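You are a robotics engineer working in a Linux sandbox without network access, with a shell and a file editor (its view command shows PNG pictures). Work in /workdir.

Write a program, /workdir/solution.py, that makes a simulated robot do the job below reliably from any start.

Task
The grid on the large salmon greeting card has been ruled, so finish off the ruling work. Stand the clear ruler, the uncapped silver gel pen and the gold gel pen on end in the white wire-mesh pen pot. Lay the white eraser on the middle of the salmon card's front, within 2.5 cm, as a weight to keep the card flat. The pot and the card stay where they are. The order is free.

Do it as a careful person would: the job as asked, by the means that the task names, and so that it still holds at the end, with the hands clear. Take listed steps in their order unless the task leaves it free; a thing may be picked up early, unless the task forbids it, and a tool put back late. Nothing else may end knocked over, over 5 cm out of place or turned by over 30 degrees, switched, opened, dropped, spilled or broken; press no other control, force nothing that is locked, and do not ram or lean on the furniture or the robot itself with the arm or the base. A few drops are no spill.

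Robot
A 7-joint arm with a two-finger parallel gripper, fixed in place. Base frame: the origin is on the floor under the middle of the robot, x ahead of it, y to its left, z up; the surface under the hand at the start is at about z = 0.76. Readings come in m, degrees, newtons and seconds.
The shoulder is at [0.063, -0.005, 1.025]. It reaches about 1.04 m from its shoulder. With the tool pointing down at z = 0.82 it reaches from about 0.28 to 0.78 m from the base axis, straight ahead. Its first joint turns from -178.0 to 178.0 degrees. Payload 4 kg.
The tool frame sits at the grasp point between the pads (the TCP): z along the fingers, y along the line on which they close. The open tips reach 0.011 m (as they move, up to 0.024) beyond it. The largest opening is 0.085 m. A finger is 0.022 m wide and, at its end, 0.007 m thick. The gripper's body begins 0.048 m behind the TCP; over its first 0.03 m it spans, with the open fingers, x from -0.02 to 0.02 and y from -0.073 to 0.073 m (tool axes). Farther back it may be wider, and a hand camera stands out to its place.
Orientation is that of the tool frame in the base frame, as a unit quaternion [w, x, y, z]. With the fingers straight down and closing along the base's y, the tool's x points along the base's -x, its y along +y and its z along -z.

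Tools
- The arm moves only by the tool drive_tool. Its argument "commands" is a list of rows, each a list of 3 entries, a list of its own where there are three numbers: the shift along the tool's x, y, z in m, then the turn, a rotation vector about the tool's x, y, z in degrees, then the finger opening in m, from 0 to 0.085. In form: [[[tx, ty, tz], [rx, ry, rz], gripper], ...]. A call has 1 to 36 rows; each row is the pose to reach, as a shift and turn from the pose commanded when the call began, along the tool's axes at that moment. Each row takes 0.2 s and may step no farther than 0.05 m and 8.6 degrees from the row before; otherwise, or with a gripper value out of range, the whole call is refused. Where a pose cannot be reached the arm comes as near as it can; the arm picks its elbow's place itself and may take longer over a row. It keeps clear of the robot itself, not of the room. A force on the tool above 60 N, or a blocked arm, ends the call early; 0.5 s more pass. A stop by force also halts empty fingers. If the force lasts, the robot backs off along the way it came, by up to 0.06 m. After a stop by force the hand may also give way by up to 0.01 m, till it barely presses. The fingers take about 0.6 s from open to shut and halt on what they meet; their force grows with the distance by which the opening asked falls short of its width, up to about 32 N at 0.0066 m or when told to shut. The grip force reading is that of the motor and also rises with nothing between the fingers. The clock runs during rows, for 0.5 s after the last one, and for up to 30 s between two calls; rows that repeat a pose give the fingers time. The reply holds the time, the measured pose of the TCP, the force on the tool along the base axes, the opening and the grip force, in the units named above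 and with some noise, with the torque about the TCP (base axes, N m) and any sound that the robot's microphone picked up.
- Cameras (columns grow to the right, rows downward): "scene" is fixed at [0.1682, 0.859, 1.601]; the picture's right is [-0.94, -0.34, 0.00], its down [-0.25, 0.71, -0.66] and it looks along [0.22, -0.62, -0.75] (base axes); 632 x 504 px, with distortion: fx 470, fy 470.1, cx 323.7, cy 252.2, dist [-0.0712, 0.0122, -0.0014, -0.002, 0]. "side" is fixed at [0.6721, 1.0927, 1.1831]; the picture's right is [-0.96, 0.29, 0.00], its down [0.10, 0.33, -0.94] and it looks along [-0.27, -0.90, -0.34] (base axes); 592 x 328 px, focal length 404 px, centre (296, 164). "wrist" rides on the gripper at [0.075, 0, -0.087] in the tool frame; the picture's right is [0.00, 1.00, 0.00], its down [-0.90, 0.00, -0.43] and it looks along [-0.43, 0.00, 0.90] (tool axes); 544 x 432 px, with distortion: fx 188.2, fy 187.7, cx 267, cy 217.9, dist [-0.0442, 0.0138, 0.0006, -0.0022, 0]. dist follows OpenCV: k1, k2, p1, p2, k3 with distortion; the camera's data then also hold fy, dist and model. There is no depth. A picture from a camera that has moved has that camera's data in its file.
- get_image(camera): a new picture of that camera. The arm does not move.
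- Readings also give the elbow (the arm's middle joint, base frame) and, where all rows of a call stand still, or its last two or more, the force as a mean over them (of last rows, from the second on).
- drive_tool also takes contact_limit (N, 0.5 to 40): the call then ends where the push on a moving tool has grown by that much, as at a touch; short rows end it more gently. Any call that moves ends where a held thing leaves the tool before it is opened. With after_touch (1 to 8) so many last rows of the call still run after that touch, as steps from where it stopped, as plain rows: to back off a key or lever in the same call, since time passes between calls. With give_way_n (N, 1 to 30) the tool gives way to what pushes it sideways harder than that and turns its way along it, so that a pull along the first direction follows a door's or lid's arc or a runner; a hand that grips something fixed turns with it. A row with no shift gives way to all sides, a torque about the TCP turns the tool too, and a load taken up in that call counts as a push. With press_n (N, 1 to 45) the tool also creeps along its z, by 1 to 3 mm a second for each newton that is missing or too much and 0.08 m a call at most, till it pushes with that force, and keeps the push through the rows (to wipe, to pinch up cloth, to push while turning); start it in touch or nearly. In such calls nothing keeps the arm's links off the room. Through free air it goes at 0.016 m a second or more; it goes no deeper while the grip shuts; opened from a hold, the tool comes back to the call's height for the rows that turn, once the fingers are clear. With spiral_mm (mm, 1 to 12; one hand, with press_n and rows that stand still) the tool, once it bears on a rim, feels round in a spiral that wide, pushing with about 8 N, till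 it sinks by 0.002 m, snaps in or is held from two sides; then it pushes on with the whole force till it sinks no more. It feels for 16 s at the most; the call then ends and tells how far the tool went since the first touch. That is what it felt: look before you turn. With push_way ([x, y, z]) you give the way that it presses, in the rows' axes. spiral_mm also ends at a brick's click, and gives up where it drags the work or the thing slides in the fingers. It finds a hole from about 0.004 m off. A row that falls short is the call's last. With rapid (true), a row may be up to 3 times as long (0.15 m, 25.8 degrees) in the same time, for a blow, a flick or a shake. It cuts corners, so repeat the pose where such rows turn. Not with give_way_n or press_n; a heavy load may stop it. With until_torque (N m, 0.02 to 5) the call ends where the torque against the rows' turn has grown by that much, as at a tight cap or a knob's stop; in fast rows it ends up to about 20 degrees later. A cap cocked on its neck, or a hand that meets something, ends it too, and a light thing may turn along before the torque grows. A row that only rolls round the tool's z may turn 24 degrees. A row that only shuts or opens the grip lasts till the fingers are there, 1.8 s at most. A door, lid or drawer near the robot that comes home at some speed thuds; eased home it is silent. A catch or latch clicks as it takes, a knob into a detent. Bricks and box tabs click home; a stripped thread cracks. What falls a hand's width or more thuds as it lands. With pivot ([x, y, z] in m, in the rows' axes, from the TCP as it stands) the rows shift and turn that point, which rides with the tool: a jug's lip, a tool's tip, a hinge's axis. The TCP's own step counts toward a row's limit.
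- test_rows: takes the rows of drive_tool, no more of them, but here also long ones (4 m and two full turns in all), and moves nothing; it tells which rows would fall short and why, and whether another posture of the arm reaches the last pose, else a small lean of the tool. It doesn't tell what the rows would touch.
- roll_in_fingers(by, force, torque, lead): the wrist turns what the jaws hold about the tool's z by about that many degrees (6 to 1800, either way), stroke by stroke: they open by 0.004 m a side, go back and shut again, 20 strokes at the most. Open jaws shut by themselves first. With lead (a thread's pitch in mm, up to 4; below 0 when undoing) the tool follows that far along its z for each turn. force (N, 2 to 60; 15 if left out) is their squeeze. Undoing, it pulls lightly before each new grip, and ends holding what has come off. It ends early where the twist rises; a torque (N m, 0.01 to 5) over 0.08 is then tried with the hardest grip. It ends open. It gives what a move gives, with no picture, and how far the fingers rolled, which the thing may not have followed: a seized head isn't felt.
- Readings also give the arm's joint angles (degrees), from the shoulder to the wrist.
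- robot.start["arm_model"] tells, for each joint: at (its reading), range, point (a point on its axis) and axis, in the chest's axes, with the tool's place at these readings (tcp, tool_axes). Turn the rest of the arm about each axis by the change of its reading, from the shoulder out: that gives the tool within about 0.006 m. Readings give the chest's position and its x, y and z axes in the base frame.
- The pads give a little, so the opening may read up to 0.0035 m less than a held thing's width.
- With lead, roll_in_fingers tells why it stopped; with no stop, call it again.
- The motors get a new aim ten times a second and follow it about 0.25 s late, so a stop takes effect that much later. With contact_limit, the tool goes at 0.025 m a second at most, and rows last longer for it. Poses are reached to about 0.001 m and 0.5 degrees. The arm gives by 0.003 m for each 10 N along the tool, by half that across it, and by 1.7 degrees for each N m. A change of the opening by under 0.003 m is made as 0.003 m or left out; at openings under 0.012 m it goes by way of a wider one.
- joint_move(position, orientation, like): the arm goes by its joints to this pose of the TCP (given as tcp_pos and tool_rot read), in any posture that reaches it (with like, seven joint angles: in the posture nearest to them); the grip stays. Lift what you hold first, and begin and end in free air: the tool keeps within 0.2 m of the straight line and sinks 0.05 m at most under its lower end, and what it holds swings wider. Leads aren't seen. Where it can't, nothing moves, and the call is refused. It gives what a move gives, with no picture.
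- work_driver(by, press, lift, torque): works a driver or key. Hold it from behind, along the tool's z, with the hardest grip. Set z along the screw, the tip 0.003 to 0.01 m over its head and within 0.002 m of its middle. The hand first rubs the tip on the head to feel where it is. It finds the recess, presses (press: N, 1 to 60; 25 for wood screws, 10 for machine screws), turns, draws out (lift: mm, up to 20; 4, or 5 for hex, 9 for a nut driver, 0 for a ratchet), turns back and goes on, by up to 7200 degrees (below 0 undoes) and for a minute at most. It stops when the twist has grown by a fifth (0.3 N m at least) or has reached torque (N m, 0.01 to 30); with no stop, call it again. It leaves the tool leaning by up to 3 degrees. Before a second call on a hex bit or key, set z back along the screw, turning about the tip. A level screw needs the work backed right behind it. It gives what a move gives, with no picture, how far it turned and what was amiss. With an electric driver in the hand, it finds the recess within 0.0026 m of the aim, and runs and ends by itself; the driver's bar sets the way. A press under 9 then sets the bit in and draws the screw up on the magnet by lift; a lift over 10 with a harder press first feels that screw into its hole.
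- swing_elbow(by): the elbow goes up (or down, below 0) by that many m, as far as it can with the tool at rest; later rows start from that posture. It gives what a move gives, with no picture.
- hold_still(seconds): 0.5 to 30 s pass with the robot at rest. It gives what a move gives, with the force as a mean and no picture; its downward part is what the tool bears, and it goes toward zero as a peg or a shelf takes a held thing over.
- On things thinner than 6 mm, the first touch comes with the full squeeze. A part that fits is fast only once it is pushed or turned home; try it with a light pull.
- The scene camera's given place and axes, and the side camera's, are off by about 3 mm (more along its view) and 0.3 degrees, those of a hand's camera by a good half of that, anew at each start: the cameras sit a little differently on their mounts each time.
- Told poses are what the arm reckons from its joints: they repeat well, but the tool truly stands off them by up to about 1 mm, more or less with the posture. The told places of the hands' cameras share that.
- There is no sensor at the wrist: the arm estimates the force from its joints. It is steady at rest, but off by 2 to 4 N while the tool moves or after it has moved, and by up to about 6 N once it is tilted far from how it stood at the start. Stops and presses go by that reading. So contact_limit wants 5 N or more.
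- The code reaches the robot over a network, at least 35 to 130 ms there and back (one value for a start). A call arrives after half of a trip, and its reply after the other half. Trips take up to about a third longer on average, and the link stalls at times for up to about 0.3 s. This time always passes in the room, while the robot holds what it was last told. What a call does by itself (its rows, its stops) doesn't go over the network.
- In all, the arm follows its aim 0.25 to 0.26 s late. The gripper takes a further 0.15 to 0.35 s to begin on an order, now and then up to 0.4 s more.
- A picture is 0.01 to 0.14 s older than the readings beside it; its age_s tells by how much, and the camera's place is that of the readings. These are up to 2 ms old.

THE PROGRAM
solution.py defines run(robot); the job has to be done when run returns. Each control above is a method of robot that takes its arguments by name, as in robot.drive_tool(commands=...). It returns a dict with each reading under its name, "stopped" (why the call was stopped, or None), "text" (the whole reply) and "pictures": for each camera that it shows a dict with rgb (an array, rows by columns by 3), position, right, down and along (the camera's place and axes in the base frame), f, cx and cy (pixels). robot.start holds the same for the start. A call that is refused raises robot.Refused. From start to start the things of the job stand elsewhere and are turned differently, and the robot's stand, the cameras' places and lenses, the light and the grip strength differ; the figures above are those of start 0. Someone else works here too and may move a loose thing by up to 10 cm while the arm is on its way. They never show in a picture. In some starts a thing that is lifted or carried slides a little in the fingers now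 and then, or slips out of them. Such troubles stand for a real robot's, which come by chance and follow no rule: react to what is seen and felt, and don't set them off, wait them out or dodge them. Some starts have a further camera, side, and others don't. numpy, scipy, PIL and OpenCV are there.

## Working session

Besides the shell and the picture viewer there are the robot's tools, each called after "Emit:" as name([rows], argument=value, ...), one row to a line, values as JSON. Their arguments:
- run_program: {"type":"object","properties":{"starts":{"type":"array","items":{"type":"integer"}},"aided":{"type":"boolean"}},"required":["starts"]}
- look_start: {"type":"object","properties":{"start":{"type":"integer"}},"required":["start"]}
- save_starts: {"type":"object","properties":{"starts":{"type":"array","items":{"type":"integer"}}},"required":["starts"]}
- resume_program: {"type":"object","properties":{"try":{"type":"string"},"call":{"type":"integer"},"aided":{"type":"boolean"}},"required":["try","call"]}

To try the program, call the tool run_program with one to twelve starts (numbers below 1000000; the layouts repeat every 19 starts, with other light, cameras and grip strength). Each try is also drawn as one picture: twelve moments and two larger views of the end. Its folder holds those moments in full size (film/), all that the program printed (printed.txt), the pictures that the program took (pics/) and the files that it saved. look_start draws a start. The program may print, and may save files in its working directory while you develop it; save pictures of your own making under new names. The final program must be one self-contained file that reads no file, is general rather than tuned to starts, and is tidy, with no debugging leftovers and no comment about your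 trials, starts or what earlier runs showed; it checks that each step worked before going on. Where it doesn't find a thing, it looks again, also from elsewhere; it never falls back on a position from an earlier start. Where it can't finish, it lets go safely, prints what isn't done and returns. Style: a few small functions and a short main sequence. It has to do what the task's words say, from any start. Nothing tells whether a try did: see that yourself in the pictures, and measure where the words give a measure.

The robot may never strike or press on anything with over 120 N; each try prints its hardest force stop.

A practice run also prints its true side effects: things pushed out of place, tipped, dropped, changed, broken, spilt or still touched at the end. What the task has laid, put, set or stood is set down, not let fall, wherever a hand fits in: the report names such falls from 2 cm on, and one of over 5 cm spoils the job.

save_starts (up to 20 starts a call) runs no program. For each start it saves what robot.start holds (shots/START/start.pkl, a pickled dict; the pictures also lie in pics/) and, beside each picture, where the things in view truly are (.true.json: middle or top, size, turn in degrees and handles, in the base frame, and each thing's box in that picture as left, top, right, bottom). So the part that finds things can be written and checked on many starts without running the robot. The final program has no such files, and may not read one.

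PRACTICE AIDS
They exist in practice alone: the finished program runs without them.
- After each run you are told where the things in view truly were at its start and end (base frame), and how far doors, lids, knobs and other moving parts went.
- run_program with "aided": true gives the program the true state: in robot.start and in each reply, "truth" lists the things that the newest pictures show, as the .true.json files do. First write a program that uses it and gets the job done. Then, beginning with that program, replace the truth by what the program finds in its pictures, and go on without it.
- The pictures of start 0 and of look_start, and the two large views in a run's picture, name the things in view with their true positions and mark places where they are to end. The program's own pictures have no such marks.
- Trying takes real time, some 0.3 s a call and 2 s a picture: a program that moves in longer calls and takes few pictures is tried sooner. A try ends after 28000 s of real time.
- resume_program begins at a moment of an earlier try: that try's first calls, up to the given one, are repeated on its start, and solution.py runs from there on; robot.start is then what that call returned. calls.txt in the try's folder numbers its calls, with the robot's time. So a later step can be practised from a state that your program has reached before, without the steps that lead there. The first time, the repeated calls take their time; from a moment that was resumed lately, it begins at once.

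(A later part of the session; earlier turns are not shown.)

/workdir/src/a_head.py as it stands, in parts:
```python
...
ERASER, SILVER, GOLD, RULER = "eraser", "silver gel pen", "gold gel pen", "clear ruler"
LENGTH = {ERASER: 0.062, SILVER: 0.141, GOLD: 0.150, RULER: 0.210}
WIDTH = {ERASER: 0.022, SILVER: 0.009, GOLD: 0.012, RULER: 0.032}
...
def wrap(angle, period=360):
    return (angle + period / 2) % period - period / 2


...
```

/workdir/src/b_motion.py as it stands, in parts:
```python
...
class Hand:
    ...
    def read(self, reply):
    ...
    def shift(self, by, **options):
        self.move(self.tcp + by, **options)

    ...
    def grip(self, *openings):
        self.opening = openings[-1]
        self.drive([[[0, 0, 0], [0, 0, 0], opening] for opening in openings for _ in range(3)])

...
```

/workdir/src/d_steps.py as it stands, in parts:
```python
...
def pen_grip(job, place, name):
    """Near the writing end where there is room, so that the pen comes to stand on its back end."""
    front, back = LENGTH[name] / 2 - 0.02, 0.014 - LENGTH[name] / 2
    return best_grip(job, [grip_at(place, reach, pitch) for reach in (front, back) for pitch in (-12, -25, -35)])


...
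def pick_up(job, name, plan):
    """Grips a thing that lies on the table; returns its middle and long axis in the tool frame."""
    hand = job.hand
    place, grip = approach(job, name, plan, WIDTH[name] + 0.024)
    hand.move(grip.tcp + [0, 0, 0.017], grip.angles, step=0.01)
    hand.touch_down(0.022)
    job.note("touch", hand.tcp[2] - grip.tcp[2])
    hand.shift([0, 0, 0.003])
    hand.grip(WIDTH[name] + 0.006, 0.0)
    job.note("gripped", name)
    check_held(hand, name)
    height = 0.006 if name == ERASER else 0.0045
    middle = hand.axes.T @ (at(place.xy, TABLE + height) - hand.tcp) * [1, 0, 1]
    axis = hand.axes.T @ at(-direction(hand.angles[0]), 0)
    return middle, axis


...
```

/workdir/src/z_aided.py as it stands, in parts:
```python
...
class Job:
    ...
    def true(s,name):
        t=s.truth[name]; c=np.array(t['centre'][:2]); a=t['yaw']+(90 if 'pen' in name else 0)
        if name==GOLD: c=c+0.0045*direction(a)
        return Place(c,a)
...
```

```bash
cd /workdir && grep -v '^      ' runs/011_start0/log.txt | cut -c1-420; grep -n -B6 -A2 'gripped silver' runs/011_start0/log.txt | cut -c1-260 | head -40
```

```text
close eraser Place(xy=array([0.438, 0.584]), angle=-90.0) Place(xy=array([0.452, 0.638]), angle=-95.0)
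close eraser Place(xy=array([0.452, 0.638]), angle=-95.0) Place(xy=array([0.452, 0.638]), angle=-95.0)
touch -0.0018470338745089077 w 0.0462 
gripped eraser w 0.0221 in hand [-0.0014  0.0005  0.0219] true [0.453, 0.639, 0.766] yaw -95.0 tilt 0 z [0.76, 0.772]
lifted eraser w 0.0221 in hand [-0.0015  0.0004  0.0217] true [0.452, 0.638, 0.891] yaw -95.0 tilt 0 z [0.885, 0.897]
card eraser w 0.0221 in hand [-0.0014  0.0007  0.0224] true [0.634, 0.303, 0.895] yaw -152.0 tilt 0 z [0.889, 0.901]
over eraser w 0.0221 in hand [-0.0017 -0.      0.0214] true [0.722, 0.35, 0.793] yaw -152.0 tilt 0 z [0.787, 0.799]
down eraser w 0.0221 in hand [-0.0011 -0.0003  0.022 ] true [0.722, 0.351, 0.767] yaw -152.0 tilt 0 z [0.761, 0.773]
left eraser w 0.0449 in hand [-0.0185  0.0001  0.0586] true [0.722, 0.35, 0.767] yaw -152.0 tilt 0 z [0.761, 0.773]
check eraser w 0.0449 in hand [0.0284 0.0011 0.1772] true [0.722, 0.35, 0.767] yaw -152.0 tilt 0 z [0.761, 0.773]
close silver gel pen Place(xy=array([0.38, 0.28]), angle=0.0) Place(xy=array([0.38, 0.28]), angle=0.0)
touch -0.00017349721623982628 w 0.0326 
gripped silver gel pen w 0.0 in hand [ 0.0494 -0.0004  0.0372] true [0.38, 0.281, 0.765] yaw -89.0 tilt 89 z [0.759, 0.77]
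SETBACK the silver gel pen is not in the fingers
close silver gel pen Place(xy=array([0.38 , 0.276]), angle=0.0) Place(xy=array([0.38 , 0.276]), angle=0.0)
touch 0.00022650278376012967 w 0.0323 
gripped silver gel pen w 0.0 in hand [ 0.0495 -0.0008  0.0362] true [0.38, 0.276, 0.766] yaw -96.0 tilt 87 z [0.757, 0.776]
SETBACK the silver gel pen is not in the fingers
close silver gel pen Place(xy=array([0.379, 0.271]), angle=179.0) Place(xy=array([0.379, 0.271]), angle=179.0)
touch -0.00027349721623981527 w 0.0326 
gripped silver gel pen w 0.0095 in hand [0.0479 0.0006 0.0349] true [0.379, 0.271, 0.764] yaw 89.0 tilt 90 z [0.758, 0.771]
lifted silver gel pen w 0.0095 in hand [0.0483 0.0002 0.0343] true [0.379, 0.272, 0.915] yaw 89.0 tilt 90 z [0.908, 0.921]
pot silver gel pen w 0.0095 in hand [ 0.0485 -0.      0.0344] true [0.394, 0.044, 0.942] yaw -113.0 tilt 68 z [0.909, 0.974]
upright silver gel pen w 0.0095 in hand [ 0.0484 -0.0005  0.0353] true [0.39, 0.076, 0.985] yaw -85.0 tilt 0 z [0.915, 1.056]
rim silver gel pen w 0.0095 in hand [ 0.0485 -0.0005  0.0347] true [0.391, 0.076, 0.948] yaw -85.0 tilt 0 z [0.878, 1.019]
seated silver gel pen [0.3908 0.0763 0.7643] w 0.0095 in hand [0.0488 0.0001 0.0348] true [0.391, 0.076, 0.834] yaw -85.0 tilt 0 z [0.764, 0.905]
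leaned silver gel pen w 0.0085 in hand [0.053  0.0173 0.0364] true [0.391, 0.076, 0.834] yaw -85.0 tilt 0 z [0.764, 0.905]
opened silver gel pen w 0.0252 in hand [0.0528 0.0172 0.0364] true [0.391, 0.076, 0.834] yaw -85.0 tilt 0 z [0.764, 0.905]
backed silver gel pen w 0.0252 in hand [ 0.0593 -0.0039  0.0898] true [0.376, 0.064, 0.822] yaw -99.0 tilt 35 z [0.76, 0.883]
top silver gel pen w 0.0847 in hand [-0.0638 -0.0027  0.1872] true [0.376, 0.064, 0.822] yaw -99.0 tilt 35 z [0.76, 0.883][('silver gel pen', [0.376, 0.064, 0.822], 35, [0.76, 0.883]), ('pen pot', [0.374, 0.073, 0.809], 0, [0.76, 0.858])]
close gold gel pen Place(xy=array([0.3845, 0.45  ]), angle=0.0) Place(xy=array([0.3845, 0.45  ]), angle=0.0)
touch -0.00047349721623979324 w 0.0364 
gripped gold gel pen w 0.0139 in hand [ 0.0573 -0.0003  0.0359] true [0.38, 0.45, 0.765] yaw -89.0 tilt 91 z [0.76, 0.771]
lifted gold gel pen w 0.0139 in hand [0.0575 0.0006 0.0353] true [0.38, 0.45, 0.916] yaw -89.0 tilt 91 z [0.91, 0.921]
pot gold gel pen w 0.0139 in hand [0.0581 0.0012 0.0354] true [0.394, 0.045, 0.941] yaw -147.0 tilt 113 z [0.909, 0.972]
upright gold gel pen w 0.0139 in hand [0.0577 0.0008 0.0355] true [0.383, 0.09, 0.985] yaw -148.0 tilt 179 z [0.914, 1.055]
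rim gold gel pen w 0.0139 in hand [0.0584 0.0003 0.0354] true [0.383, 0.089, 0.947] yaw -149.0 tilt 179 z [0.877, 1.018]
seated gold gel pen [0.384  0.0882 0.7638] w 0.0139 in hand [0.0568 0.0008 0.0347] true [0.384, 0.09, 0.835] yaw -149.0 tilt 179 z [0.765, 0.906]
leaned gold gel pen w 0.0139 in hand [0.0617 0.0191 0.0365] true [0.384, 0.09, 0.835] yaw -149.0 tilt 179 z [0.765, 0.906]
opened gold gel pen w 0.0279 in hand [0.0618 0.019  0.0365] true [0.384, 0.09, 0.835] yaw -149.0 tilt 179 z [0.765, 0.906]
backed gold gel pen w 0.0279 in hand [ 0.0607 -0.0047  0.0732] true [0.357, 0.088, 0.832] yaw -150.0 tilt 160 z [0.763, 0.9]
top gold gel pen w 0.0853 in hand [-0.0322 -0.0076  0.193 ] true [0.357, 0.088, 0.832] yaw -150.0 tilt 160 z [0.763, 0.9][('silver gel pen', [0.376, 0.064, 0.822], 35, [0.76, 0.883]), ('gold gel pen', [0.357, 0.088, 0.832], 160, [0.763, 0.9]), ('pen pot', [0.374, 0.073, 0.809], 0, [0.76, 0.858])]
close clear ruler Place(xy=array([0.223, 0.459]), angle=-91.0) Place(xy=array([0.223, 0.459]), angle=-91.0)
touch -0.00046365361920785997 w 0.0643 
pinch clear ruler [array([ 0.223,  0.459, -1.   ]), array([  0.233 ,   0.4995, -45.5   ]), array([  0.243,   0.54 , -90.   ])] w 0.049 in hand [-0.0114 -0.0007  0.0202] true [0.223, 0.459, 0.761] yaw -91.0 tilt 0 z [0.76, 0.762]
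slid clear ruler w 0.049 in hand [-0.0112 -0.0007  0.0201] true [0.241, 0.54, 0.761] yaw -178.0 tilt 0 z [0.76, 0.762]
close clear ruler Place(xy=array([0.241, 0.54 ]), angle=-178.0) Place(xy=array([0.242, 0.542]), angle=-178.0)
astride clear ruler w 0.0503 in hand [ 0.0678 -0.0008  0.0345] true [0.242, 0.542, 0.761] yaw -178.0 tilt 0 z [0.76, 0.762]
gripped clear ruler w 0.0323 in hand [ 0.0678 -0.0008  0.0345] true [0.242, 0.542, 0.761] yaw -178.0 tilt 0 z [0.76, 0.762]
raised clear ruler w 0.0323 in hand [ 0.063  -0.0003  0.0493] true [0.242, 0.542, 0.761] yaw -178.0 tilt 0 z [0.76, 0.762]
lifted clear ruler w 0.0323 in hand [ 0.068  -0.0002  0.0341] true [0.242, 0.541, 0.915] yaw -178.0 tilt 0 z [0.913, 0.916]
pot clear ruler w 0.0323 in hand [ 0.0675 -0.0003  0.0346] true [0.408, 0.022, 0.967] yaw -56.0 tilt 30 z [0.913, 1.021]
upright clear ruler w 0.0323 in hand [0.0675 0.0003 0.0344] true [0.384, 0.056, 1.021] yaw -24.0 tilt 90 z [0.916, 1.126]
rim clear ruler w 0.0323 in hand [ 0.0679 -0.0001  0.0342] true [0.385, 0.057, 0.982] yaw 82.0 tilt 90 z [0.877, 1.088]
seated clear ruler [0.3862 0.0564 0.7641] w 0.0323 in hand [0.0678 0.0002 0.0345] true [0.386, 0.057, 0.869] yaw 79.0 tilt 90 z [0.764, 0.975]
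leaned clear ruler w 0.0323 in hand [0.0738 0.0012 0.025 ] true [0.386, 0.057, 0.869] yaw 79.0 tilt 90 z [0.764, 0.975]
opened clear ruler w 0.0483 in hand [0.0743 0.001  0.0241] true [0.386, 0.057, 0.869] yaw 79.0 tilt 90 z [0.764, 0.975]
backed clear ruler w 0.0483 in hand [0.0682 0.0007 0.0864] true [0.393, 0.046, 0.869] yaw -56.0 tilt 83 z [0.764, 0.973]
top clear ruler w 0.0853 in hand [-0.066   0.0005  0.1357] true [0.393, 0.046, 0.869] yaw -56.0 tilt 83 z [0.764, 0.973][('silver gel pen', [0.376, 0.064, 0.822], 35, [0.76, 0.883]), ('gold gel pen', [0.357, 0.088, 0.832], 160, [0.763, 0.9]), ('clear ruler', [0.393, 0.046, 0.869], 83, [0.764, 0.973]), ('pen pot', [0.374, 0.073, 0.809], 0, [0.76, 0.858])]
38-close silver gel pen Place(xy=array([0.38, 0.28]), angle=0.0) Place(xy=array([0.38, 0.28]), angle=0.0)
39-      drive_tool 2 56.5 [0.4352, 0.2801, 0.8031] [13.8, 49.7, -32.6, 88.4, 20.0, 58.7, 129.6] [1.5, -1.0, -0.1] 0.0326 0.0  
40-      drive_tool 8 58.9 [0.4346, 0.2806, 0.7851] [14.1, 51.4, -32.0, 89.1, 20.9, 56.5, 129.1] [-0.1, -0.6, 0.8] 0.0326 0.1 stopped in row 8: the force on the tool changed by as much as was asked; the commanded pos 
41-touch -0.00017349721623982628 w 0.0326 
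42-      drive_tool 1 59.6 [0.4347, 0.2806, 0.7882] [14.1, 51.1, -32.2, 89.0, 20.8, 56.8, 129.2] [0.0, -0.2, 0.5] 0.0326 0.0  
43-      drive_tool 6 62.2 [0.4359, 0.2816, 0.7914] [14.0, 50.7, -32.3, 88.9, 20.8, 56.8, 129.1] [1.7, -0.7, 6.1] 0.0 21.9  
44:gripped silver gel pen w 0.0 in hand [ 0.0494 -0.0004  0.0372] true [0.38, 0.281, 0.765] yaw -89.0 tilt 89 z [0.759, 0.77]
45-SETBACK the silver gel pen is not in the fingers
46-      drive_tool 3 64.6 [0.4361, 0.2815, 0.7917] [14.0, 50.8, -32.3, 88.8, 20.7, 57.1, 129.2] [1.3, 0.0, 0.0] 0.0605 0.1  
--
55-close silver gel pen Place(xy=array([0.38 , 0.276]), angle=0.0) Place(xy=array([0.38 , 0.276]), angle=0.0)
56-      drive_tool 2 85.5 [0.4346, 0.2757, 0.8024] [14.5, 48.9, -30.5, 89.1, 18.5, 57.9, 130.6] [-0.3, -0.2, -0.6] 0.0326 0.0  
57-      drive_tool 8 87.7 [0.4347, 0.276, 0.7855] [14.8, 50.6, -30.0, 89.7, 19.3, 55.8, 130.2] [-0.8, -0.9, 0.9] 0.0323 0.1 stopped in row 8: the force on the tool changed by as much as was asked; the commanded pos 
58-touch 0.00022650278376012967 w 0.0323 
59-      drive_tool 1 88.7 [0.4345, 0.2759, 0.7884] [14.7, 50.3, -30.2, 89.6, 19.2, 56.2, 130.3] [-0.3, -0.9, -0.3] 0.0326 0.1  
60-      drive_tool 6 91.4 [0.4358, 0.2767, 0.7915] [14.6, 49.9, -30.3, 89.7, 19.2, 56.0, 130.3] [0.0, 0.6, 6.7] 0.0 22.3  
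61:gripped silver gel pen w 0.0 in hand [ 0.0495 -0.0008  0.0362] true [0.38, 0.276, 0.766] yaw -96.0 tilt 87 z [0.757, 0.776]
62-SETBACK the silver gel pen is not in the fingers
63-      drive_tool 3 94.0 [0.4359, 0.2768, 0.7916] [14.7, 49.9, -30.3, 89.5, 19.2, 56.3, 130.3] [-0.7, 0.0, 0.8] 0.0598 0.1  
--
72-close silver gel pen Place(xy=array([0.379, 0.271]), angle=179.0) Place(xy=array([0.379, 0.271]), angle=179.0)
73-      drive_tool 2 115.1 [0.3251, 0.2729, 0.8028] [60.0, 29.5, 8.7, 125.8, 16.8, 18.7, -69.5] [0.3, -0.1, 0.6] 0.0326 0.0  
74-      drive_tool 8 117.4 [0.3242, 0.2716, 0.785] [60.6, 32.2, 9.7, 126.7, 17.1, 15.0, -70.1] [-0.8, -0.6, 1.3] 0.0326 0.0 stopped in row 8: the force on the tool changed by as much as was asked; the commanded pos 
75-touch -0.00027349721623981527 w 0.0326 
76-      drive_tool 1 118.1 [0.3249, 0.2725, 0.7882] [60.5, 31.8, 9.5, 126.4, 17.0, 15.7, -70.0] [-0.2, -0.3, 0.2] 0.0326 0.0  
77-      drive_tool 6 120.5 [0.3249, 0.2725, 0.7882] [60.6, 31.8, 9.6, 126.5, 17.0, 15.6, -70.0] [-0.2, -0.2, 0.2] 0.0095 31.4  
78:gripped silver gel pen w 0.0095 in hand [0.0479 0.0006 0.0349] true [0.379, 0.271, 0.764] yaw 89.0 tilt 90 z [0.758, 0.771]
79-      drive_tool 7 122.7 [0.3247, 0.2732, 0.9386] [57.4, 12.6, 4.7, 115.5, 12.0, 45.5, -62.0] [-0.1, -0.5, -0.3] 0.0095 31.7  
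80-lifted silver gel pen w 0.0095 in hand [0.0483 0.0002 0.0343] true [0.379, 0.272, 0.915] yaw 89.0 tilt 90 z [0.908, 0.921]
```

View /workdir/runs/011_start0/film.png

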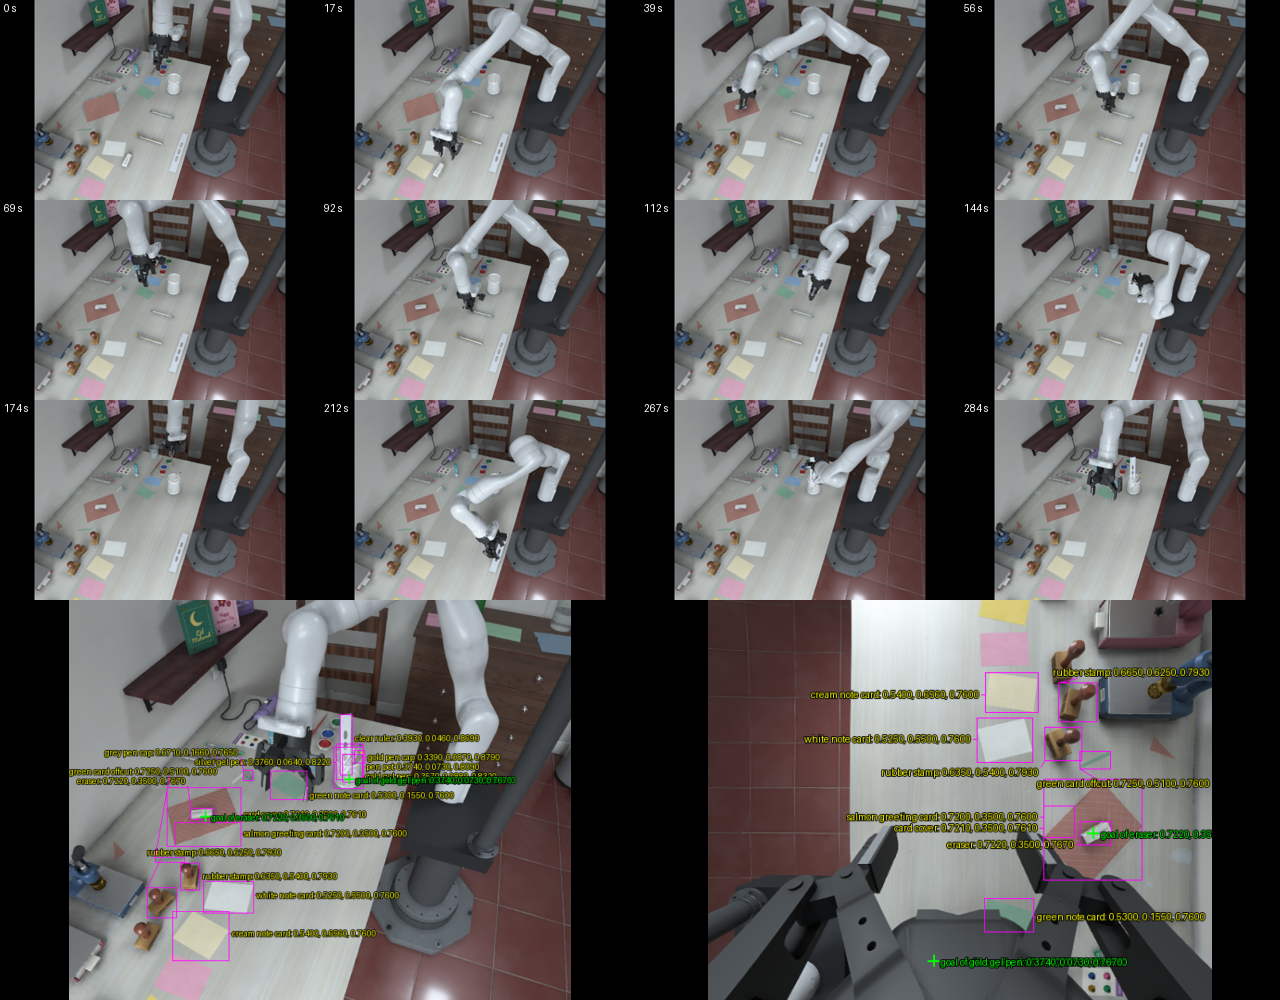

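```bash
cd /workdir && python3 - <<'E'
import re
s=open('src/d_steps.py').read()
s=s.replace("hand.shift([0, 0, 0.003])\n    hand.grip(WIDTH","hand.shift([0, 0, 0.0012])\n    hand.grip(WIDTH")
s=s.replace("front, back = LENGTH[name] / 2 - 0.02,","front, back = LENGTH[name] / 2 - 0.022,")
open('src/d_steps.py','w').write(s)
s=open('src/z_aided.py').read()
s=s.replace("        if name==GOLD: c=","        if 'pen' in name: a=wrap(a,180)\n        if name==GOLD: c=").replace("[:90]","[:200]")
open('src/z_aided.py','w').write(s)
E
cat src/a_head.py src/b_motion.py src/d_steps.py src/z_aided.py > solution.py; df -h . | tail -1; du -sh runs/011_start0
```

```text
/dev/vda        252G  1.7G   80G   3% /
65M	runs/011_start0
```

Emit:
run_program(starts=[1,2,3,4,7,9], aided=true)

```text
start 1: the program ran to its end; ended at 298 s after 180 calls; force stops 0; side effects: none; picture: runs/012_start1/film.png
truly, at the start (base frame, m): clear ruler middle [0.256, 0.353, 0.761], turned -99.0 degrees; pen pot middle [0.402, 0.03, 0.809], turned 172.0 degrees; silver gel pen middle [0.38, 0.28, 0.764], turned -90.0 degrees; gold gel pen middle [0.38, 0.45, 0.765], turned -90.0 degrees; eraser middle [0.444, 0.583, 0.766], turned -90.0 degrees; card front top [0.721, 0.35, 0.767], turned -90.0 degrees; glue stick cap middle [0.645, 0.025, 0.835], turned -90.0 degrees; blue note card middle [0.522, 0.045, 0.76], turned -85.0 degrees; green note card middle [0.53, 0.155, 0.76], turned -107.0 degrees; red paint pan middle [0.49, -0.05, 0.766], turned -90.0 degrees; glue stick middle [0.645, 0.025, 0.801], turned -90.0 degrees; blue paint pan middle [0.498, -0.103, 0.766], turned -90.0 degrees; art brush middle [0.55, -0.11, 0.765], turned 86.0 degrees; grey pen cap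 middle [0.671, 0.166, 0.765], turned 60.0 degrees; green paint pan middle [0.487, -0.175, 0.766], turned -90.0 degrees; white card offcut middle [0.695, 0.185, 0.76], turned -15.0 degrees
truly, at the end (base frame, m): clear ruler middle [0.412, -0.001, 0.868], turned -68.0 degrees; pen pot middle [0.399, 0.03, 0.809], turned 172.0 degrees; silver gel pen middle [0.392, 0.03, 0.824], turned -139.0 degrees; gold gel pen middle [0.385, 0.047, 0.832], turned -155.0 degrees; eraser middle [0.72, 0.35, 0.767], turned -152.0 degrees; card front top [0.722, 0.35, 0.761], turned -90.0 degrees; white note card middle [0.525, 0.55, 0.76], turned -76.0 degrees; rubber stamp middle [0.635, 0.54, 0.793], turned -66.0 degrees; green note card middle [0.53, 0.155, 0.76], turned -107.0 degrees; gold pen cap middle [0.367, 0.05, 0.879], turned -161.0 degrees; cream note card middle [0.54, 0.656, 0.76], turned -97.0 degrees; card cover middle [0.721, 0.35, 0.761], turned to 0.4 degrees (shut 0.0, open 178.0); salmon greeting card middle [0.72, 0.35, 0.76], turned -90.0 degrees; rubber stamp middle [0.665, 0.625, 0.793], turned -103.0 degrees; green card offcut middle [0.725, 0.51, 0.76], turned -65.0 degrees; grey pen cap middle [0.671, 0.166, 0.765], turned 60.0 degrees
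truly, parts that move: heat tool switch slides from 0 (shut) to 13 (open) mm: 0 at the start, 0 to 0 on the way, 0 at the end; card cover turns from 0 (shut) to 178 (open) degrees: 4.9 at the start, -0 to 4.9 on the way, 0.4 at the end; embossing press lever turns from 0 (shut) to 50 (open) degrees: -0 at the start, -0 to -0 on the way, -0 at the end
SETBACK stand_ruler () the move was stopped: stopped in row 2: the held thing left the tool; the commanded pose is now the measured one

start 2: the program ran to its end; ended at 214 s after 138 calls; force stops 0; side effects: none; picture: runs/012_start2/film.png
truly, at the start (base frame, m): clear ruler middle [0.43, 0.326, 0.761], turned -6.0 degrees; pen pot middle [0.397, 0.044, 0.809], turned -50.0 degrees; silver gel pen middle [0.38, 0.23, 0.764], turned -90.0 degrees; gold gel pen middle [0.38, 0.4, 0.765], turned -90.0 degrees; eraser middle [0.376, 0.539, 0.766], turned -90.0 degrees; card front top [0.721, 0.3, 0.767], turned -90.0 degrees; gold pen cap middle [0.433, 0.399, 0.766], turned -90.0 degrees
truly, at the end (base frame, m): clear ruler middle [0.412, 0.015, 0.869], turned 118.0 degrees; pen pot middle [0.397, 0.044, 0.809], turned -50.0 degrees; silver gel pen middle [0.392, 0.035, 0.825], turned 170.0 degrees; gold gel pen middle [0.38, 0.052, 0.83], turned -150.0 degrees; eraser middle [0.721, 0.299, 0.767], turned -155.0 degrees; card front top [0.722, 0.3, 0.761], turned -90.0 degrees; white note card middle [0.525, 0.5, 0.76], turned -76.0 degrees; rubber stamp middle [0.635, 0.49, 0.793], turned -66.0 degrees; cream note card middle [0.54, 0.606, 0.76], turned -97.0 degrees; gold pen cap middle [0.359, 0.047, 0.877], turned -155.0 degrees; rubber stamp middle [0.665, 0.575, 0.793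], turned -103.0 degrees; green note card middle [0.53, 0.105, 0.76], turned -107.0 degrees; green card offcut middle [0.725, 0.46, 0.76], turned -65.0 degrees; card cover middle [0.721, 0.3, 0.761], turned to 0.3 degrees (shut 0.0, open 178.0); salmon greeting card middle [0.72, 0.3, 0.76], turned -90.0 degrees; pink note card middle [0.525, 0.702, 0.76], turned -88.0 degrees
truly, parts that move: heat tool switch slides from 0 (shut) to 13 (open) mm: 0 at the start, 0 to 0 on the way, 0 at the end; card cover turns from 0 (shut) to 178 (open) degrees: 4.9 at the start, -0 to 4.9 on the way, 0.3 at the end; embossing press lever turns from 0 (shut) to 50 (open) degrees: -0 at the start, -0 to -0 on the way, -0 at the end

start 3: the program ran to its end; ended at 209 s after 138 calls; force stops 0; side effects: none; picture: runs/012_start3/film.png
truly, at the start (base frame, m): clear ruler middle [0.244, 0.449, 0.761], turned 108.0 degrees; pen pot middle [0.362, 0.039, 0.809], turned -110.0 degrees; silver gel pen middle [0.38, 0.18, 0.764], turned -90.0 degrees; gold gel pen middle [0.38, 0.35, 0.765], turned -90.0 degrees; eraser middle [0.422, 0.46, 0.766], turned -90.0 degrees; card front top [0.721, 0.25, 0.767], turned -90.0 degrees; gold pen cap middle [0.433, 0.349, 0.766], turned -90.0 degrees; green note card middle [0.53, 0.055, 0.76], turned -107.0 degrees; white note card middle [0.525, 0.45, 0.76], turned -76.0 degrees; blue note card middle [0.522, -0.055, 0.76], turned -85.0 degrees; grey pen cap middle [0.671, 0.066, 0.765], turned 60.0 degrees; glue stick cap middle [0.645, -0.075, 0.835], turned -90.0 degrees
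truly, at the end (base frame, m): clear ruler middle [0.378, 0.01, 0.869], turned 123.0 degrees; pen pot middle [0.359, 0.037, 0.809], turned -114.0 degrees; silver gel pen middle [0.351, 0.034, 0.824], turned -150.0 degrees; gold gel pen middle [0.343, 0.046, 0.831], turned -148.0 degrees; eraser middle [0.72, 0.251, 0.767], turned -159.0 degrees; card front top [0.722, 0.25, 0.761], turned -90.0 degrees; white note card middle [0.525, 0.45, 0.76], turned -76.0 degrees; rubber stamp middle [0.635, 0.44, 0.793], turned -66.0 degrees; cream note card middle [0.54, 0.556, 0.76], turned -97.0 degrees; rubber stamp middle [0.665, 0.525, 0.793], turned -103.0 degrees; pink note card middle [0.525, 0.652, 0.76], turned -88.0 degrees; gold pen cap middle [0.322, 0.044, 0.877], turned -153.0 degrees; rubber stamp middle [0.645, 0.605, 0.793], turned -86.0 degrees; green card offcut middle [0.725, 0.41, 0.76], turned -65.0 degrees; embossing press lever middle [0.8, 0.545, 0.936], turned to -0.0 degrees (shut 0.0, open 50.0); card cover middle [0.721, 0.25, 0.761], turned to 0.4 degrees (shut 0.0, open 178.0)
truly, parts that move: heat tool switch slides from 0 (shut) to 13 (open) mm: 0 at the start, 0 to 0 on the way, 0 at the end; card cover turns from 0 (shut) to 178 (open) degrees: 4.9 at the start, -0 to 4.9 on the way, 0.4 at the end; embossing press lever turns from 0 (shut) to 50 (open) degrees: -0 at the start, -0 to -0 on the way, -0 at the end

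start 4: the program ran to its end; ended at 216 s after 140 calls; force stops 0; side effects: none; picture: runs/012_start4/film.png
truly, at the start (base frame, m): clear ruler middle [0.326, 0.339, 0.761], turned 2.0 degrees; pen pot middle [0.42, 0.068, 0.809], turned 143.0 degrees; silver gel pen middle [0.43, 0.28, 0.764], turned -90.0 degrees; gold gel pen middle [0.43, 0.45, 0.765], turned -90.0 degrees; eraser middle [0.453, 0.576, 0.766], turned -90.0 degrees; card front top [0.771, 0.35, 0.767], turned -90.0 degrees
truly, at the end (base frame, m): clear ruler middle [0.437, 0.039, 0.869], turned 121.0 degrees; pen pot middle [0.419, 0.066, 0.809], turned 148.0 degrees; silver gel pen middle [0.412, 0.066, 0.824], turned -93.0 degrees; gold gel pen middle [0.41, 0.081, 0.828], turned -126.0 degrees; eraser middle [0.771, 0.349, 0.767], turned -154.0 degrees; card front top [0.772, 0.35, 0.761], turned -90.0 degrees; white note card middle [0.575, 0.55, 0.76], turned -76.0 degrees; gold pen cap middle [0.384, 0.078, 0.871], turned -123.0 degrees; green note card middle [0.58, 0.155, 0.76], turned -107.0 degrees; rubber stamp middle [0.685, 0.54, 0.793], turned -66.0 degrees; cream note card middle [0.59, 0.656, 0.76], turned -97.0 degrees; card cover middle [0.771, 0.35, 0.761], turned to 0.4 degrees (shut 0.0, open 178.0); salmon greeting card middle [0.77, 0.35, 0.76], turned -90.0 degrees; rubber stamp middle [0.715, 0.625, 0.793], turned -103.0 degrees
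truly, parts that move: heat tool switch slides from 0 (shut) to 13 (open) mm: 0 at the start, 0 to 0 on the way, 0 at the end; card cover turns from 0 (shut) to 178 (open) degrees: 4.9 at the start, -0 to 4.9 on the way, 0.4 at the end; embossing press lever turns from 0 (shut) to 50 (open) degrees: -0 at the start, -0 to -0 on the way, -0 at the end

start 7: the program crashed; ended at 172 s after 109 calls; force stops 0; side effects: none; picture: runs/012_start7/film.png
truly, at the start (base frame, m): clear ruler middle [0.313, 0.345, 0.761], turned 1.0 degrees; pen pot middle [0.353, 0.009, 0.809], turned -77.0 degrees; silver gel pen middle [0.38, 0.28, 0.764], turned -90.0 degrees; gold gel pen middle [0.38, 0.45, 0.765], turned -90.0 degrees; eraser middle [0.43, 0.58, 0.766], turned -90.0 degrees; card front top [0.721, 0.35, 0.767], turned -90.0 degrees
truly, at the end (base frame, m): clear ruler middle [0.244, 0.499, 0.761], turned 0.0 degrees; pen pot middle [0.353, 0.009, 0.809], turned -77.0 degrees; silver gel pen middle [0.34, -0.001, 0.829], turned 168.0 degrees; gold gel pen middle [0.34, 0.027, 0.832], turned -162.0 degrees; eraser middle [0.722, 0.351, 0.767], turned -152.0 degrees; card front top [0.722, 0.35, 0.761], turned -90.0 degrees; white note card middle [0.525, 0.55, 0.76], turned -76.0 degrees; cream note card middle [0.54, 0.656, 0.76], turned -97.0 degrees; pink note card middle [0.525, 0.752, 0.76], turned -88.0 degrees; rubber stamp middle [0.635, 0.54, 0.793], turned -66.0 degrees
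truly, parts that move: heat tool switch slides from 0 (shut) to 13 (open) mm: 0 at the start, 0 to 0 on the way, 0 at the end; card cover turns from 0 (shut) to 178 (open) degrees: 4.9 at the start, -0 to 4.9 on the way, 0.4 at the end; embossing press lever turns from 0 (shut) to 50 (open) degrees: -0 at the start, -0 to -0 on the way, -0 at the end
SETBACK stand_ruler () the arm fell short of a pose
Traceback (most recent call last):
  File "solution.py", line 456, in run
    try: f(job,*a); break
         ~^^^^^^^^
  File "solution.py", line 391, in stand_ruler
    place, grip = approach(job, RULER, plan, 0.05)
                  ~~~~~~~~^^^^^^^^^^^^^^^^^^^^^^^^
  File "solution.py", line 214, in approach
    hand.rise(0.94)
    ~~~~~~~~~^^^^^^
  File "solution.py", line 141, in rise
    self.move(at(self.tcp, z), step=0.025)
    ~~~~~~~~~^^^^^^^^^^^^^^^^^^^^^^^^^^^^^
  File "solution.py", line 128, in move
    raise Setback("the arm fell short of a pose")
<run_path>.Setback: the arm fell short of a pose

During handling of the above exception, another exception occurred:

Traceback (most recent call last):
  File "solution.py", line 458, in run
    print('SETBACK',f.__name__,a,e); print('SETBACK',e,file=job.f); job.pic('setback'); job.pic('setback','scene'); job.hand.grip(0.06); job.survey()
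                                                                                                                                         ~~~~~~~~~~^^
  File "solution.py", line 443, in survey
    h=s.hand; h.rise(HIGH); h.grip(0.085)
              ~~~~~~^^^^^^
  File "solution.py", line 141, in rise
    self.move(at(self.tcp, z), step=0.025)
    ~~~~~~~~~^^^^^^^^^^^^^^^^^^^^^^^^^^^^^
  File "solution.py", line 128, in move
    raise Setback("the arm fell short of a pose")
<run_path>.Setback: the arm fell short of a pose

start 9: the program ran to its end; ended at 273 s after 180 calls; force stops 0; side effects: none; picture: runs/012_start9/film.png
truly, at the start (base frame, m): clear ruler middle [0.283, 0.142, 0.761], turned -99.0 degrees; pen pot middle [0.444, 0.323, 0.809], turned -177.0 degrees; silver gel pen middle [0.43, 0.23, 0.764], turned -90.0 degrees; gold gel pen middle [0.43, 0.4, 0.765], turned -90.0 degrees; eraser middle [0.452, 0.504, 0.766], turned -90.0 degrees; card front top [0.771, 0.3, 0.767], turned -90.0 degrees; gold pen cap middle [0.483, 0.399, 0.766], turned -90.0 degrees; green note card middle [0.58, 0.105, 0.76], turned -107.0 degrees
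truly, at the end (base frame, m): clear ruler middle [0.594, 0.244, 0.761], turned -30.0 degrees; pen pot middle [0.433, 0.318, 0.809], turned -162.0 degrees; silver gel pen middle [0.42, 0.323, 0.823], turned 74.0 degrees; gold gel pen middle [0.428, 0.312, 0.825], turned -93.0 degrees; eraser middle [0.77, 0.299, 0.767], turned -157.0 degrees; card front top [0.772, 0.3, 0.761], turned -90.0 degrees; gold pen cap middle [0.407, 0.293, 0.867], turned -73.0 degrees; white note card middle [0.575, 0.5, 0.76], turned -76.0 degrees; rubber stamp middle [0.685, 0.49, 0.793], turned -66.0 degrees; cream note card middle [0.59, 0.606, 0.76], turned -97.0 degrees; green note card middle [0.58, 0.105, 0.76], turned -107.0 degrees; rubber stamp middle [0.715, 0.575, 0.793], turned -103.0 degrees; pink note card middle [0.575, 0.702, 0.76], turned -88.0 degrees; card cover middle [0.771, 0.3, 0.761], turned to 0.4 degrees (shut 0.0, open 178.0); green card offcut middle [0.775, 0.46, 0.76], turned -65.0 degrees; salmon greeting card middle [0.77, 0.3, 0.76], turned -90.0 degrees
truly, parts that move: heat tool switch slides from 0 (shut) to 13 (open) mm: 0 at the start, 0 to 0 on the way, 0 at the end; card cover turns from 0 (shut) to 178 (open) degrees: 4.9 at the start, -0 to 4.9 on the way, 0.4 at the end; embossing press lever turns from 0 (shut) to 50 (open) degrees: -0 at the start, -0 to -0 on the way, -0 at the end
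SETBACK stand_ruler () the move was stopped: stopped in row 2: the held thing left the tool; the commanded pose is now the measured one
```

```bash
cd /workdir; grep -B22 -A3 'SETBACK' runs/012_start1/log.txt | cut -c1-250; echo; tail -14 runs/012_start7/log.txt | cut -c1-250; echo;  grep -B24 'SETBACK' runs/012_start9/log.txt | cut -c1-250
```

```text
      drive_tool 11 163.6 [0.2426, 0.5389, 0.7839] [64.9, 43.4, 2.4, 114.9, -121.8, 19.1, 144.8] [0.1, -1.4, 3.0] 0.0488 27.2  
slid clear ruler w 0.0488 in hand [-0.0105 -0.0006  0.0206] true [0.242, 0.542, 0.761] yaw -179.0 tilt 0 z [0.76, 0.762]
      drive_tool 3 165.8 [0.2424, 0.5387, 0.7838] [64.9, 43.4, 2.4, 115.0, -121.8, 19.2, 144.8] [-0.7, -0.9, -0.7] 0.0604 0.0  
      drive_tool 3 167.2 [0.2437, 0.5388, 0.8232] [58.2, 38.5, -7.0, 114.1, -109.0, 11.5, 133.7] [-0.2, -0.2, -0.7] 0.0604 0.0  
      drive_tool 3 168.8 [0.2436, 0.5388, 0.8233] [58.1, 38.5, -7.1, 114.0, -108.8, 11.4, 133.5] [0.4, 0.6, -0.5] 0.0504 0.0  
      drive_tool 5 170.9 [0.2442, 0.5388, 0.9395] [22.3, 41.5, -64.5, 106.6, -119.2, -28.1, 152.0] [0.0, -0.9, -0.1] 0.0504 0.0  
      drive_tool 15 174.5 [0.166, 0.5401, 0.9398] [72.5, 40.9, -32.2, 77.2, -137.7, -74.5, 68.0] [-0.3, 0.2, 0.5] 0.0504 0.1  
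      drive_tool 6 176.4 [0.1665, 0.5415, 0.8006] [74.5, 51.3, -27.2, 85.1, -130.6, -59.2, 57.7] [-0.2, 0.2, -0.3] 0.0504 0.0  
close clear ruler Place(xy=array([0.242, 0.542]), angle=-179.0) Place(xy=array([0.271, 0.49 ]), angle=-178.0)
      drive_tool 6 178.4 [0.1659, 0.5408, 0.9402] [72.3, 40.9, -32.1, 76.8, -138.3, -74.6, 68.7] [1.2, 0.6, 0.2] 0.0504 0.1  
      drive_tool 2 179.4 [0.1957, 0.4866, 0.9397] [65.7, 34.7, -33.5, 89.1, -138.0, -68.5, 68.5] [-1.1, -0.4, -0.9] 0.0504 0.1  
      drive_tool 6 181.2 [0.1959, 0.4879, 0.8005] [69.9, 46.3, -26.7, 97.3, -127.3, -52.5, 55.0] [-0.3, -0.4, 0.5] 0.0504 0.0  
close clear ruler Place(xy=array([0.271, 0.49 ]), angle=-178.0) Place(xy=array([0.29 , 0.455]), angle=-178.0)
      drive_tool 6 183.2 [0.196, 0.4879, 0.9404] [65.9, 34.6, -33.2, 88.8, -138.2, -68.4, 69.2] [-0.3, -0.9, -0.5] 0.0504 0.1  
      drive_tool 2 184.5 [0.2151, 0.4523, 0.94] [61.3, 31.0, -34.0, 95.4, -138.5, -65.1, 70.3] [-0.3, 0.7, -1.1] 0.0504 0.0  
      drive_tool 6 187.1 [0.2152, 0.4524, 0.8012] [66.7, 43.1, -25.7, 104.2, -125.8, -48.0, 54.3] [-0.7, 0.1, -0.2] 0.0504 0.1  
close clear ruler Place(xy=array([0.29 , 0.455]), angle=-178.0) Place(xy=array([0.29 , 0.455]), angle=-178.0)
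      drive_tool 8 189.3 [0.2144, 0.4534, 0.7835] [67.6, 45.1, -24.7, 104.5, -123.8, -46.4, 52.0] [-0.3, 0.8, 1.1] 0.0508 0.7 stopped in row 7: the force on the tool changed by as much as was asked; the commanded pose now lies on the row's line, as f
astride clear ruler w 0.0508 in hand [0.0633 0.0012 0.047 ] true [0.29, 0.455, 0.761] yaw -178.0 tilt 0 z [0.76, 0.762]
      drive_tool 6 192.1 [0.2146, 0.4544, 0.7866] [67.4, 44.8, -24.9, 104.4, -124.0, -46.7, 52.4] [-1.1, 1.3, 7.3] 0.028 5.6  
gripped clear ruler w 0.028 in hand [0.063  0.0023 0.0502] true [0.291, 0.455, 0.761] yaw -178.0 tilt 0 z [0.76, 0.762]
      drive_tool 2 193.2 [0.2147, 0.4526, 0.7985] [66.6, 43.4, -25.9, 104.3, -125.2, -47.9, 53.7] [-0.3, -0.5, -0.7] 0.0264 0.1 stopped in row 2: the held thing left the tool; the commanded pose is now the measured one 
SETBACK the move was stopped: stopped in row 2: the held thing left the tool; the commanded pose is now the measured one
      drive_tool 3 195.7 [0.2147, 0.4527, 0.7985] [66.6, 43.5, -25.9, 104.3, -125.2, -47.9, 53.8] [-0.5, -0.5, -0.8] 0.0604 0.1  
      drive_tool 9 198.8 [0.2138, 0.4522, 1.0201] [59.2, 26.0, -37.2, 87.1, -143.3, -75.5, 77.8] [-0.6, 0.7, 0.2] 0.0604 0.0  
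      drive_tool 3 201.2 [0.2138, 0.4522, 1.0201] [59.2, 26.0, -37.2, 87.1, -143.3, -75.5, 77.8] [-0.8, 0.6, -0.2] 0.0852 0.1  

touch 0.00033634638079216295 w 0.0645 
      drive_tool 6 158.0 [0.3134, 0.3477, 0.7849] [78.0, 58.7, 26.1, 77.4, -3.7, 77.2, -144.7] [-1.4, 0.1, 7.4] 0.0489 22.8  
pinch clear ruler [array([   0.313,    0.345, -269.   ]), array([   0.278 ,    0.4225, -269.5   ]), array([   0.243,    0.5  , -270.   ])] w 0.0489 in hand [-0.0114 -0.0005  0.0212] true [0.314, 0.345, 0.761] yaw 1.0 tilt 0 z [0.76, 0.762]
      drive_tool 1 158.9 [0.3137, 0.3474, 0.7849] [78.0, 58.7, 26.1, 77.4, -3.7, 77.2, -144.6] [-0.3, -0.4, 3.8] 0.0489 22.4  
      drive_tool 9 161.2 [0.2774, 0.4234, 0.785] [80.7, 65.2, 25.0, 60.3, -6.9, 89.7, -150.7] [0.5, -2.2, 4.5] 0.0489 22.6  
      drive_tool 9 163.7 [0.243, 0.5022, 0.7852] [80.7, 75.0, 23.7, 34.4, -10.5, 105.8, -157.3] [-1.3, -2.2, 6.2] 0.0489 22.6  
slid clear ruler w 0.0489 in hand [-0.0113 -0.001   0.0217] true [0.244, 0.499, 0.761] yaw 0.0 tilt 0 z [0.76, 0.762]
      drive_tool 3 165.3 [0.2436, 0.5012, 0.7839] [80.7, 74.9, 23.7, 34.9, -10.5, 105.4, -157.2] [-0.7, -0.2, 2.8] 0.0609 0.0  
      drive_tool 3 166.5 [0.2438, 0.5018, 0.8243] [80.6, 72.1, 24.0, 33.7, -9.9, 109.2, -156.6] [0.3, -0.5, 1.2] 0.0609 0.1  
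      drive_tool 3 168.1 [0.2437, 0.5019, 0.8242] [80.6, 72.1, 24.0, 33.7, -9.9, 109.2, -156.6] [0.3, -0.6, 1.1] 0.0507 0.1  
      drive_tool 5 169.6 [0.2443, 0.5011, 0.9025] [78.3, 67.0, 17.0, 29.1, -3.4, 117.1, -157.7] [-0.3, -1.1, 0.7] 0.0507 0.1  
SETBACK the arm fell short of a pose
      drive_tool 3 171.3 [0.244, 0.5012, 0.9029] [78.3, 67.0, 17.0, 29.1, -3.4, 117.1, -157.7] [-0.1, -1.1, 0.7] 0.0609 0.1  
      drive_tool 5 172.1 [0.2446, 0.5013, 0.911] [78.4, 65.9, 17.1, 29.6, -3.3, 117.0, -157.7] [-1.0, -1.1, 1.5] 0.0609 0.0  

      drive_tool 6 149.0 [0.2854, 0.1416, 0.7831] [7.5, 45.3, -11.8, 112.4, -8.5, 54.9, 159.7] [1.7, -0.2, 8.1] 0.0488 16.5  
pinch clear ruler [array([ 0.283,  0.142, -9.   ]), array([  0.288,   0.281, -49.5  ]), array([  0.293,   0.42 , -90.   ])] w 0.0488 in hand [-0.0108 -0.001   0.0194] true [0.283, 0.141, 0.761] yaw -99.0 tilt 0 z [0.76, 0.762]
      drive_tool 1 149.8 [0.2852, 0.1417, 0.7831] [7.5, 45.2, -11.8, 112.4, -8.4, 54.9, 159.6] [1.6, 0.0, 2.1] 0.0488 16.1  
      drive_tool 16 153.5 [0.2882, 0.28, 0.7836] [9.0, 44.1, -19.4, 120.6, -38.1, 33.5, 141.4] [0.5, -0.3, -1.2] 0.0488 16.3  
      drive_tool 16 157.3 [0.2937, 0.4185, 0.7834] [4.3, 65.3, -65.1, 126.8, -59.9, -31.4, 118.6] [0.1, -1.4, -0.6] 0.0488 16.7  
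slid clear ruler w 0.0488 in hand [-0.0109 -0.0007  0.0198] true [0.293, 0.421, 0.761] yaw -179.0 tilt 0 z [0.76, 0.762]
      drive_tool 3 158.9 [0.2938, 0.4186, 0.7833] [4.3, 65.3, -65.1, 126.8, -59.9, -31.3, 118.5] [0.1, -1.1, -1.7] 0.0597 0.1  
      drive_tool 3 160.1 [0.2936, 0.4184, 0.8228] [3.7, 56.7, -65.6, 126.1, -70.5, -25.4, 123.5] [0.0, 0.7, -2.3] 0.0597 0.0  
      drive_tool 3 161.8 [0.2935, 0.4186, 0.8228] [3.7, 56.7, -65.5, 126.1, -70.5, -25.4, 123.5] [-0.1, 0.3, -2.2] 0.0496 0.0  
      drive_tool 5 163.4 [0.294, 0.4185, 0.9406] [-5.7, 47.4, -83.9, 119.2, -113.0, -33.0, 157.4] [0.4, 0.0, -0.8] 0.0496 0.0  
      drive_tool 15 166.9 [0.217, 0.4198, 0.9394] [49.2, 32.2, -50.6, 101.2, -131.1, -68.3, 61.8] [0.2, -0.2, -0.2] 0.0496 0.0  
      drive_tool 6 168.8 [0.2175, 0.4196, 0.8005] [56.3, 45.4, -40.4, 110.0, -114.8, -54.4, 43.5] [0.2, -0.8, 0.5] 0.0496 0.1  
close clear ruler Place(xy=array([0.293, 0.421]), angle=-179.0) Place(xy=array([0.358, 0.41 ]), angle=-179.0)
      drive_tool 6 170.6 [0.2178, 0.4197, 0.9403] [49.0, 32.1, -50.7, 101.2, -131.2, -68.3, 62.1] [0.2, -0.2, -0.1] 0.0496 0.1  
      drive_tool 2 171.6 [0.2828, 0.4081, 0.9397] [40.2, 32.4, -50.5, 100.7, -130.0, -65.7, 70.4] [-0.2, -2.0, 0.2] 0.0496 0.0  
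      drive_tool 6 174.1 [0.2833, 0.409, 0.8012] [47.6, 45.3, -39.8, 109.3, -113.1, -52.0, 51.5] [0.0, -1.0, -0.2] 0.0496 0.1  
close clear ruler Place(xy=array([0.358, 0.41 ]), angle=-179.0) Place(xy=array([0.383, 0.405]), angle=-179.0)
      drive_tool 1 174.9 [0.3079, 0.4038, 0.8004] [44.5, 45.5, -39.5, 108.7, -112.5, -51.0, 54.6] [-1.3, -0.7, 0.3] 0.0496 0.0  
close clear ruler Place(xy=array([0.383, 0.405]), angle=-179.0) Place(xy=array([0.383, 0.405]), angle=-179.0)
      drive_tool 8 176.9 [0.3076, 0.4039, 0.7829] [45.6, 47.2, -37.9, 109.3, -110.0, -49.5, 51.9] [-1.3, -0.2, 0.9] 0.05 0.0 stopped in row 7: the force on the tool changed by as much as was asked; the commanded pose now lies on the row's line, as fa
astride clear ruler w 0.05 in hand [0.0633 0.0001 0.0464] true [0.383, 0.405, 0.761] yaw -179.0 tilt 0 z [0.76, 0.762]
      drive_tool 6 179.4 [0.3074, 0.404, 0.7855] [45.6, 46.9, -37.9, 109.4, -110.0, -49.6, 51.8] [-0.7, -1.1, 5.7] 0.0313 8.5  
gripped clear ruler w 0.0313 in hand [ 0.0625 -0.0005  0.0491] true [0.383, 0.406, 0.761] yaw -179.0 tilt 0 z [0.76, 0.762]
      drive_tool 2 180.4 [0.3071, 0.404, 0.7981] [44.8, 45.6, -39.1, 109.0, -112.0, -50.7, 53.9] [-0.2, -0.2, 0.1] 0.0264 0.1 stopped in row 2: the held thing left the tool; the commanded pose is now the measured one 
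SETBACK the move was stopped: stopped in row 2: the held thing left the tool; the commanded pose is now the measured one
```

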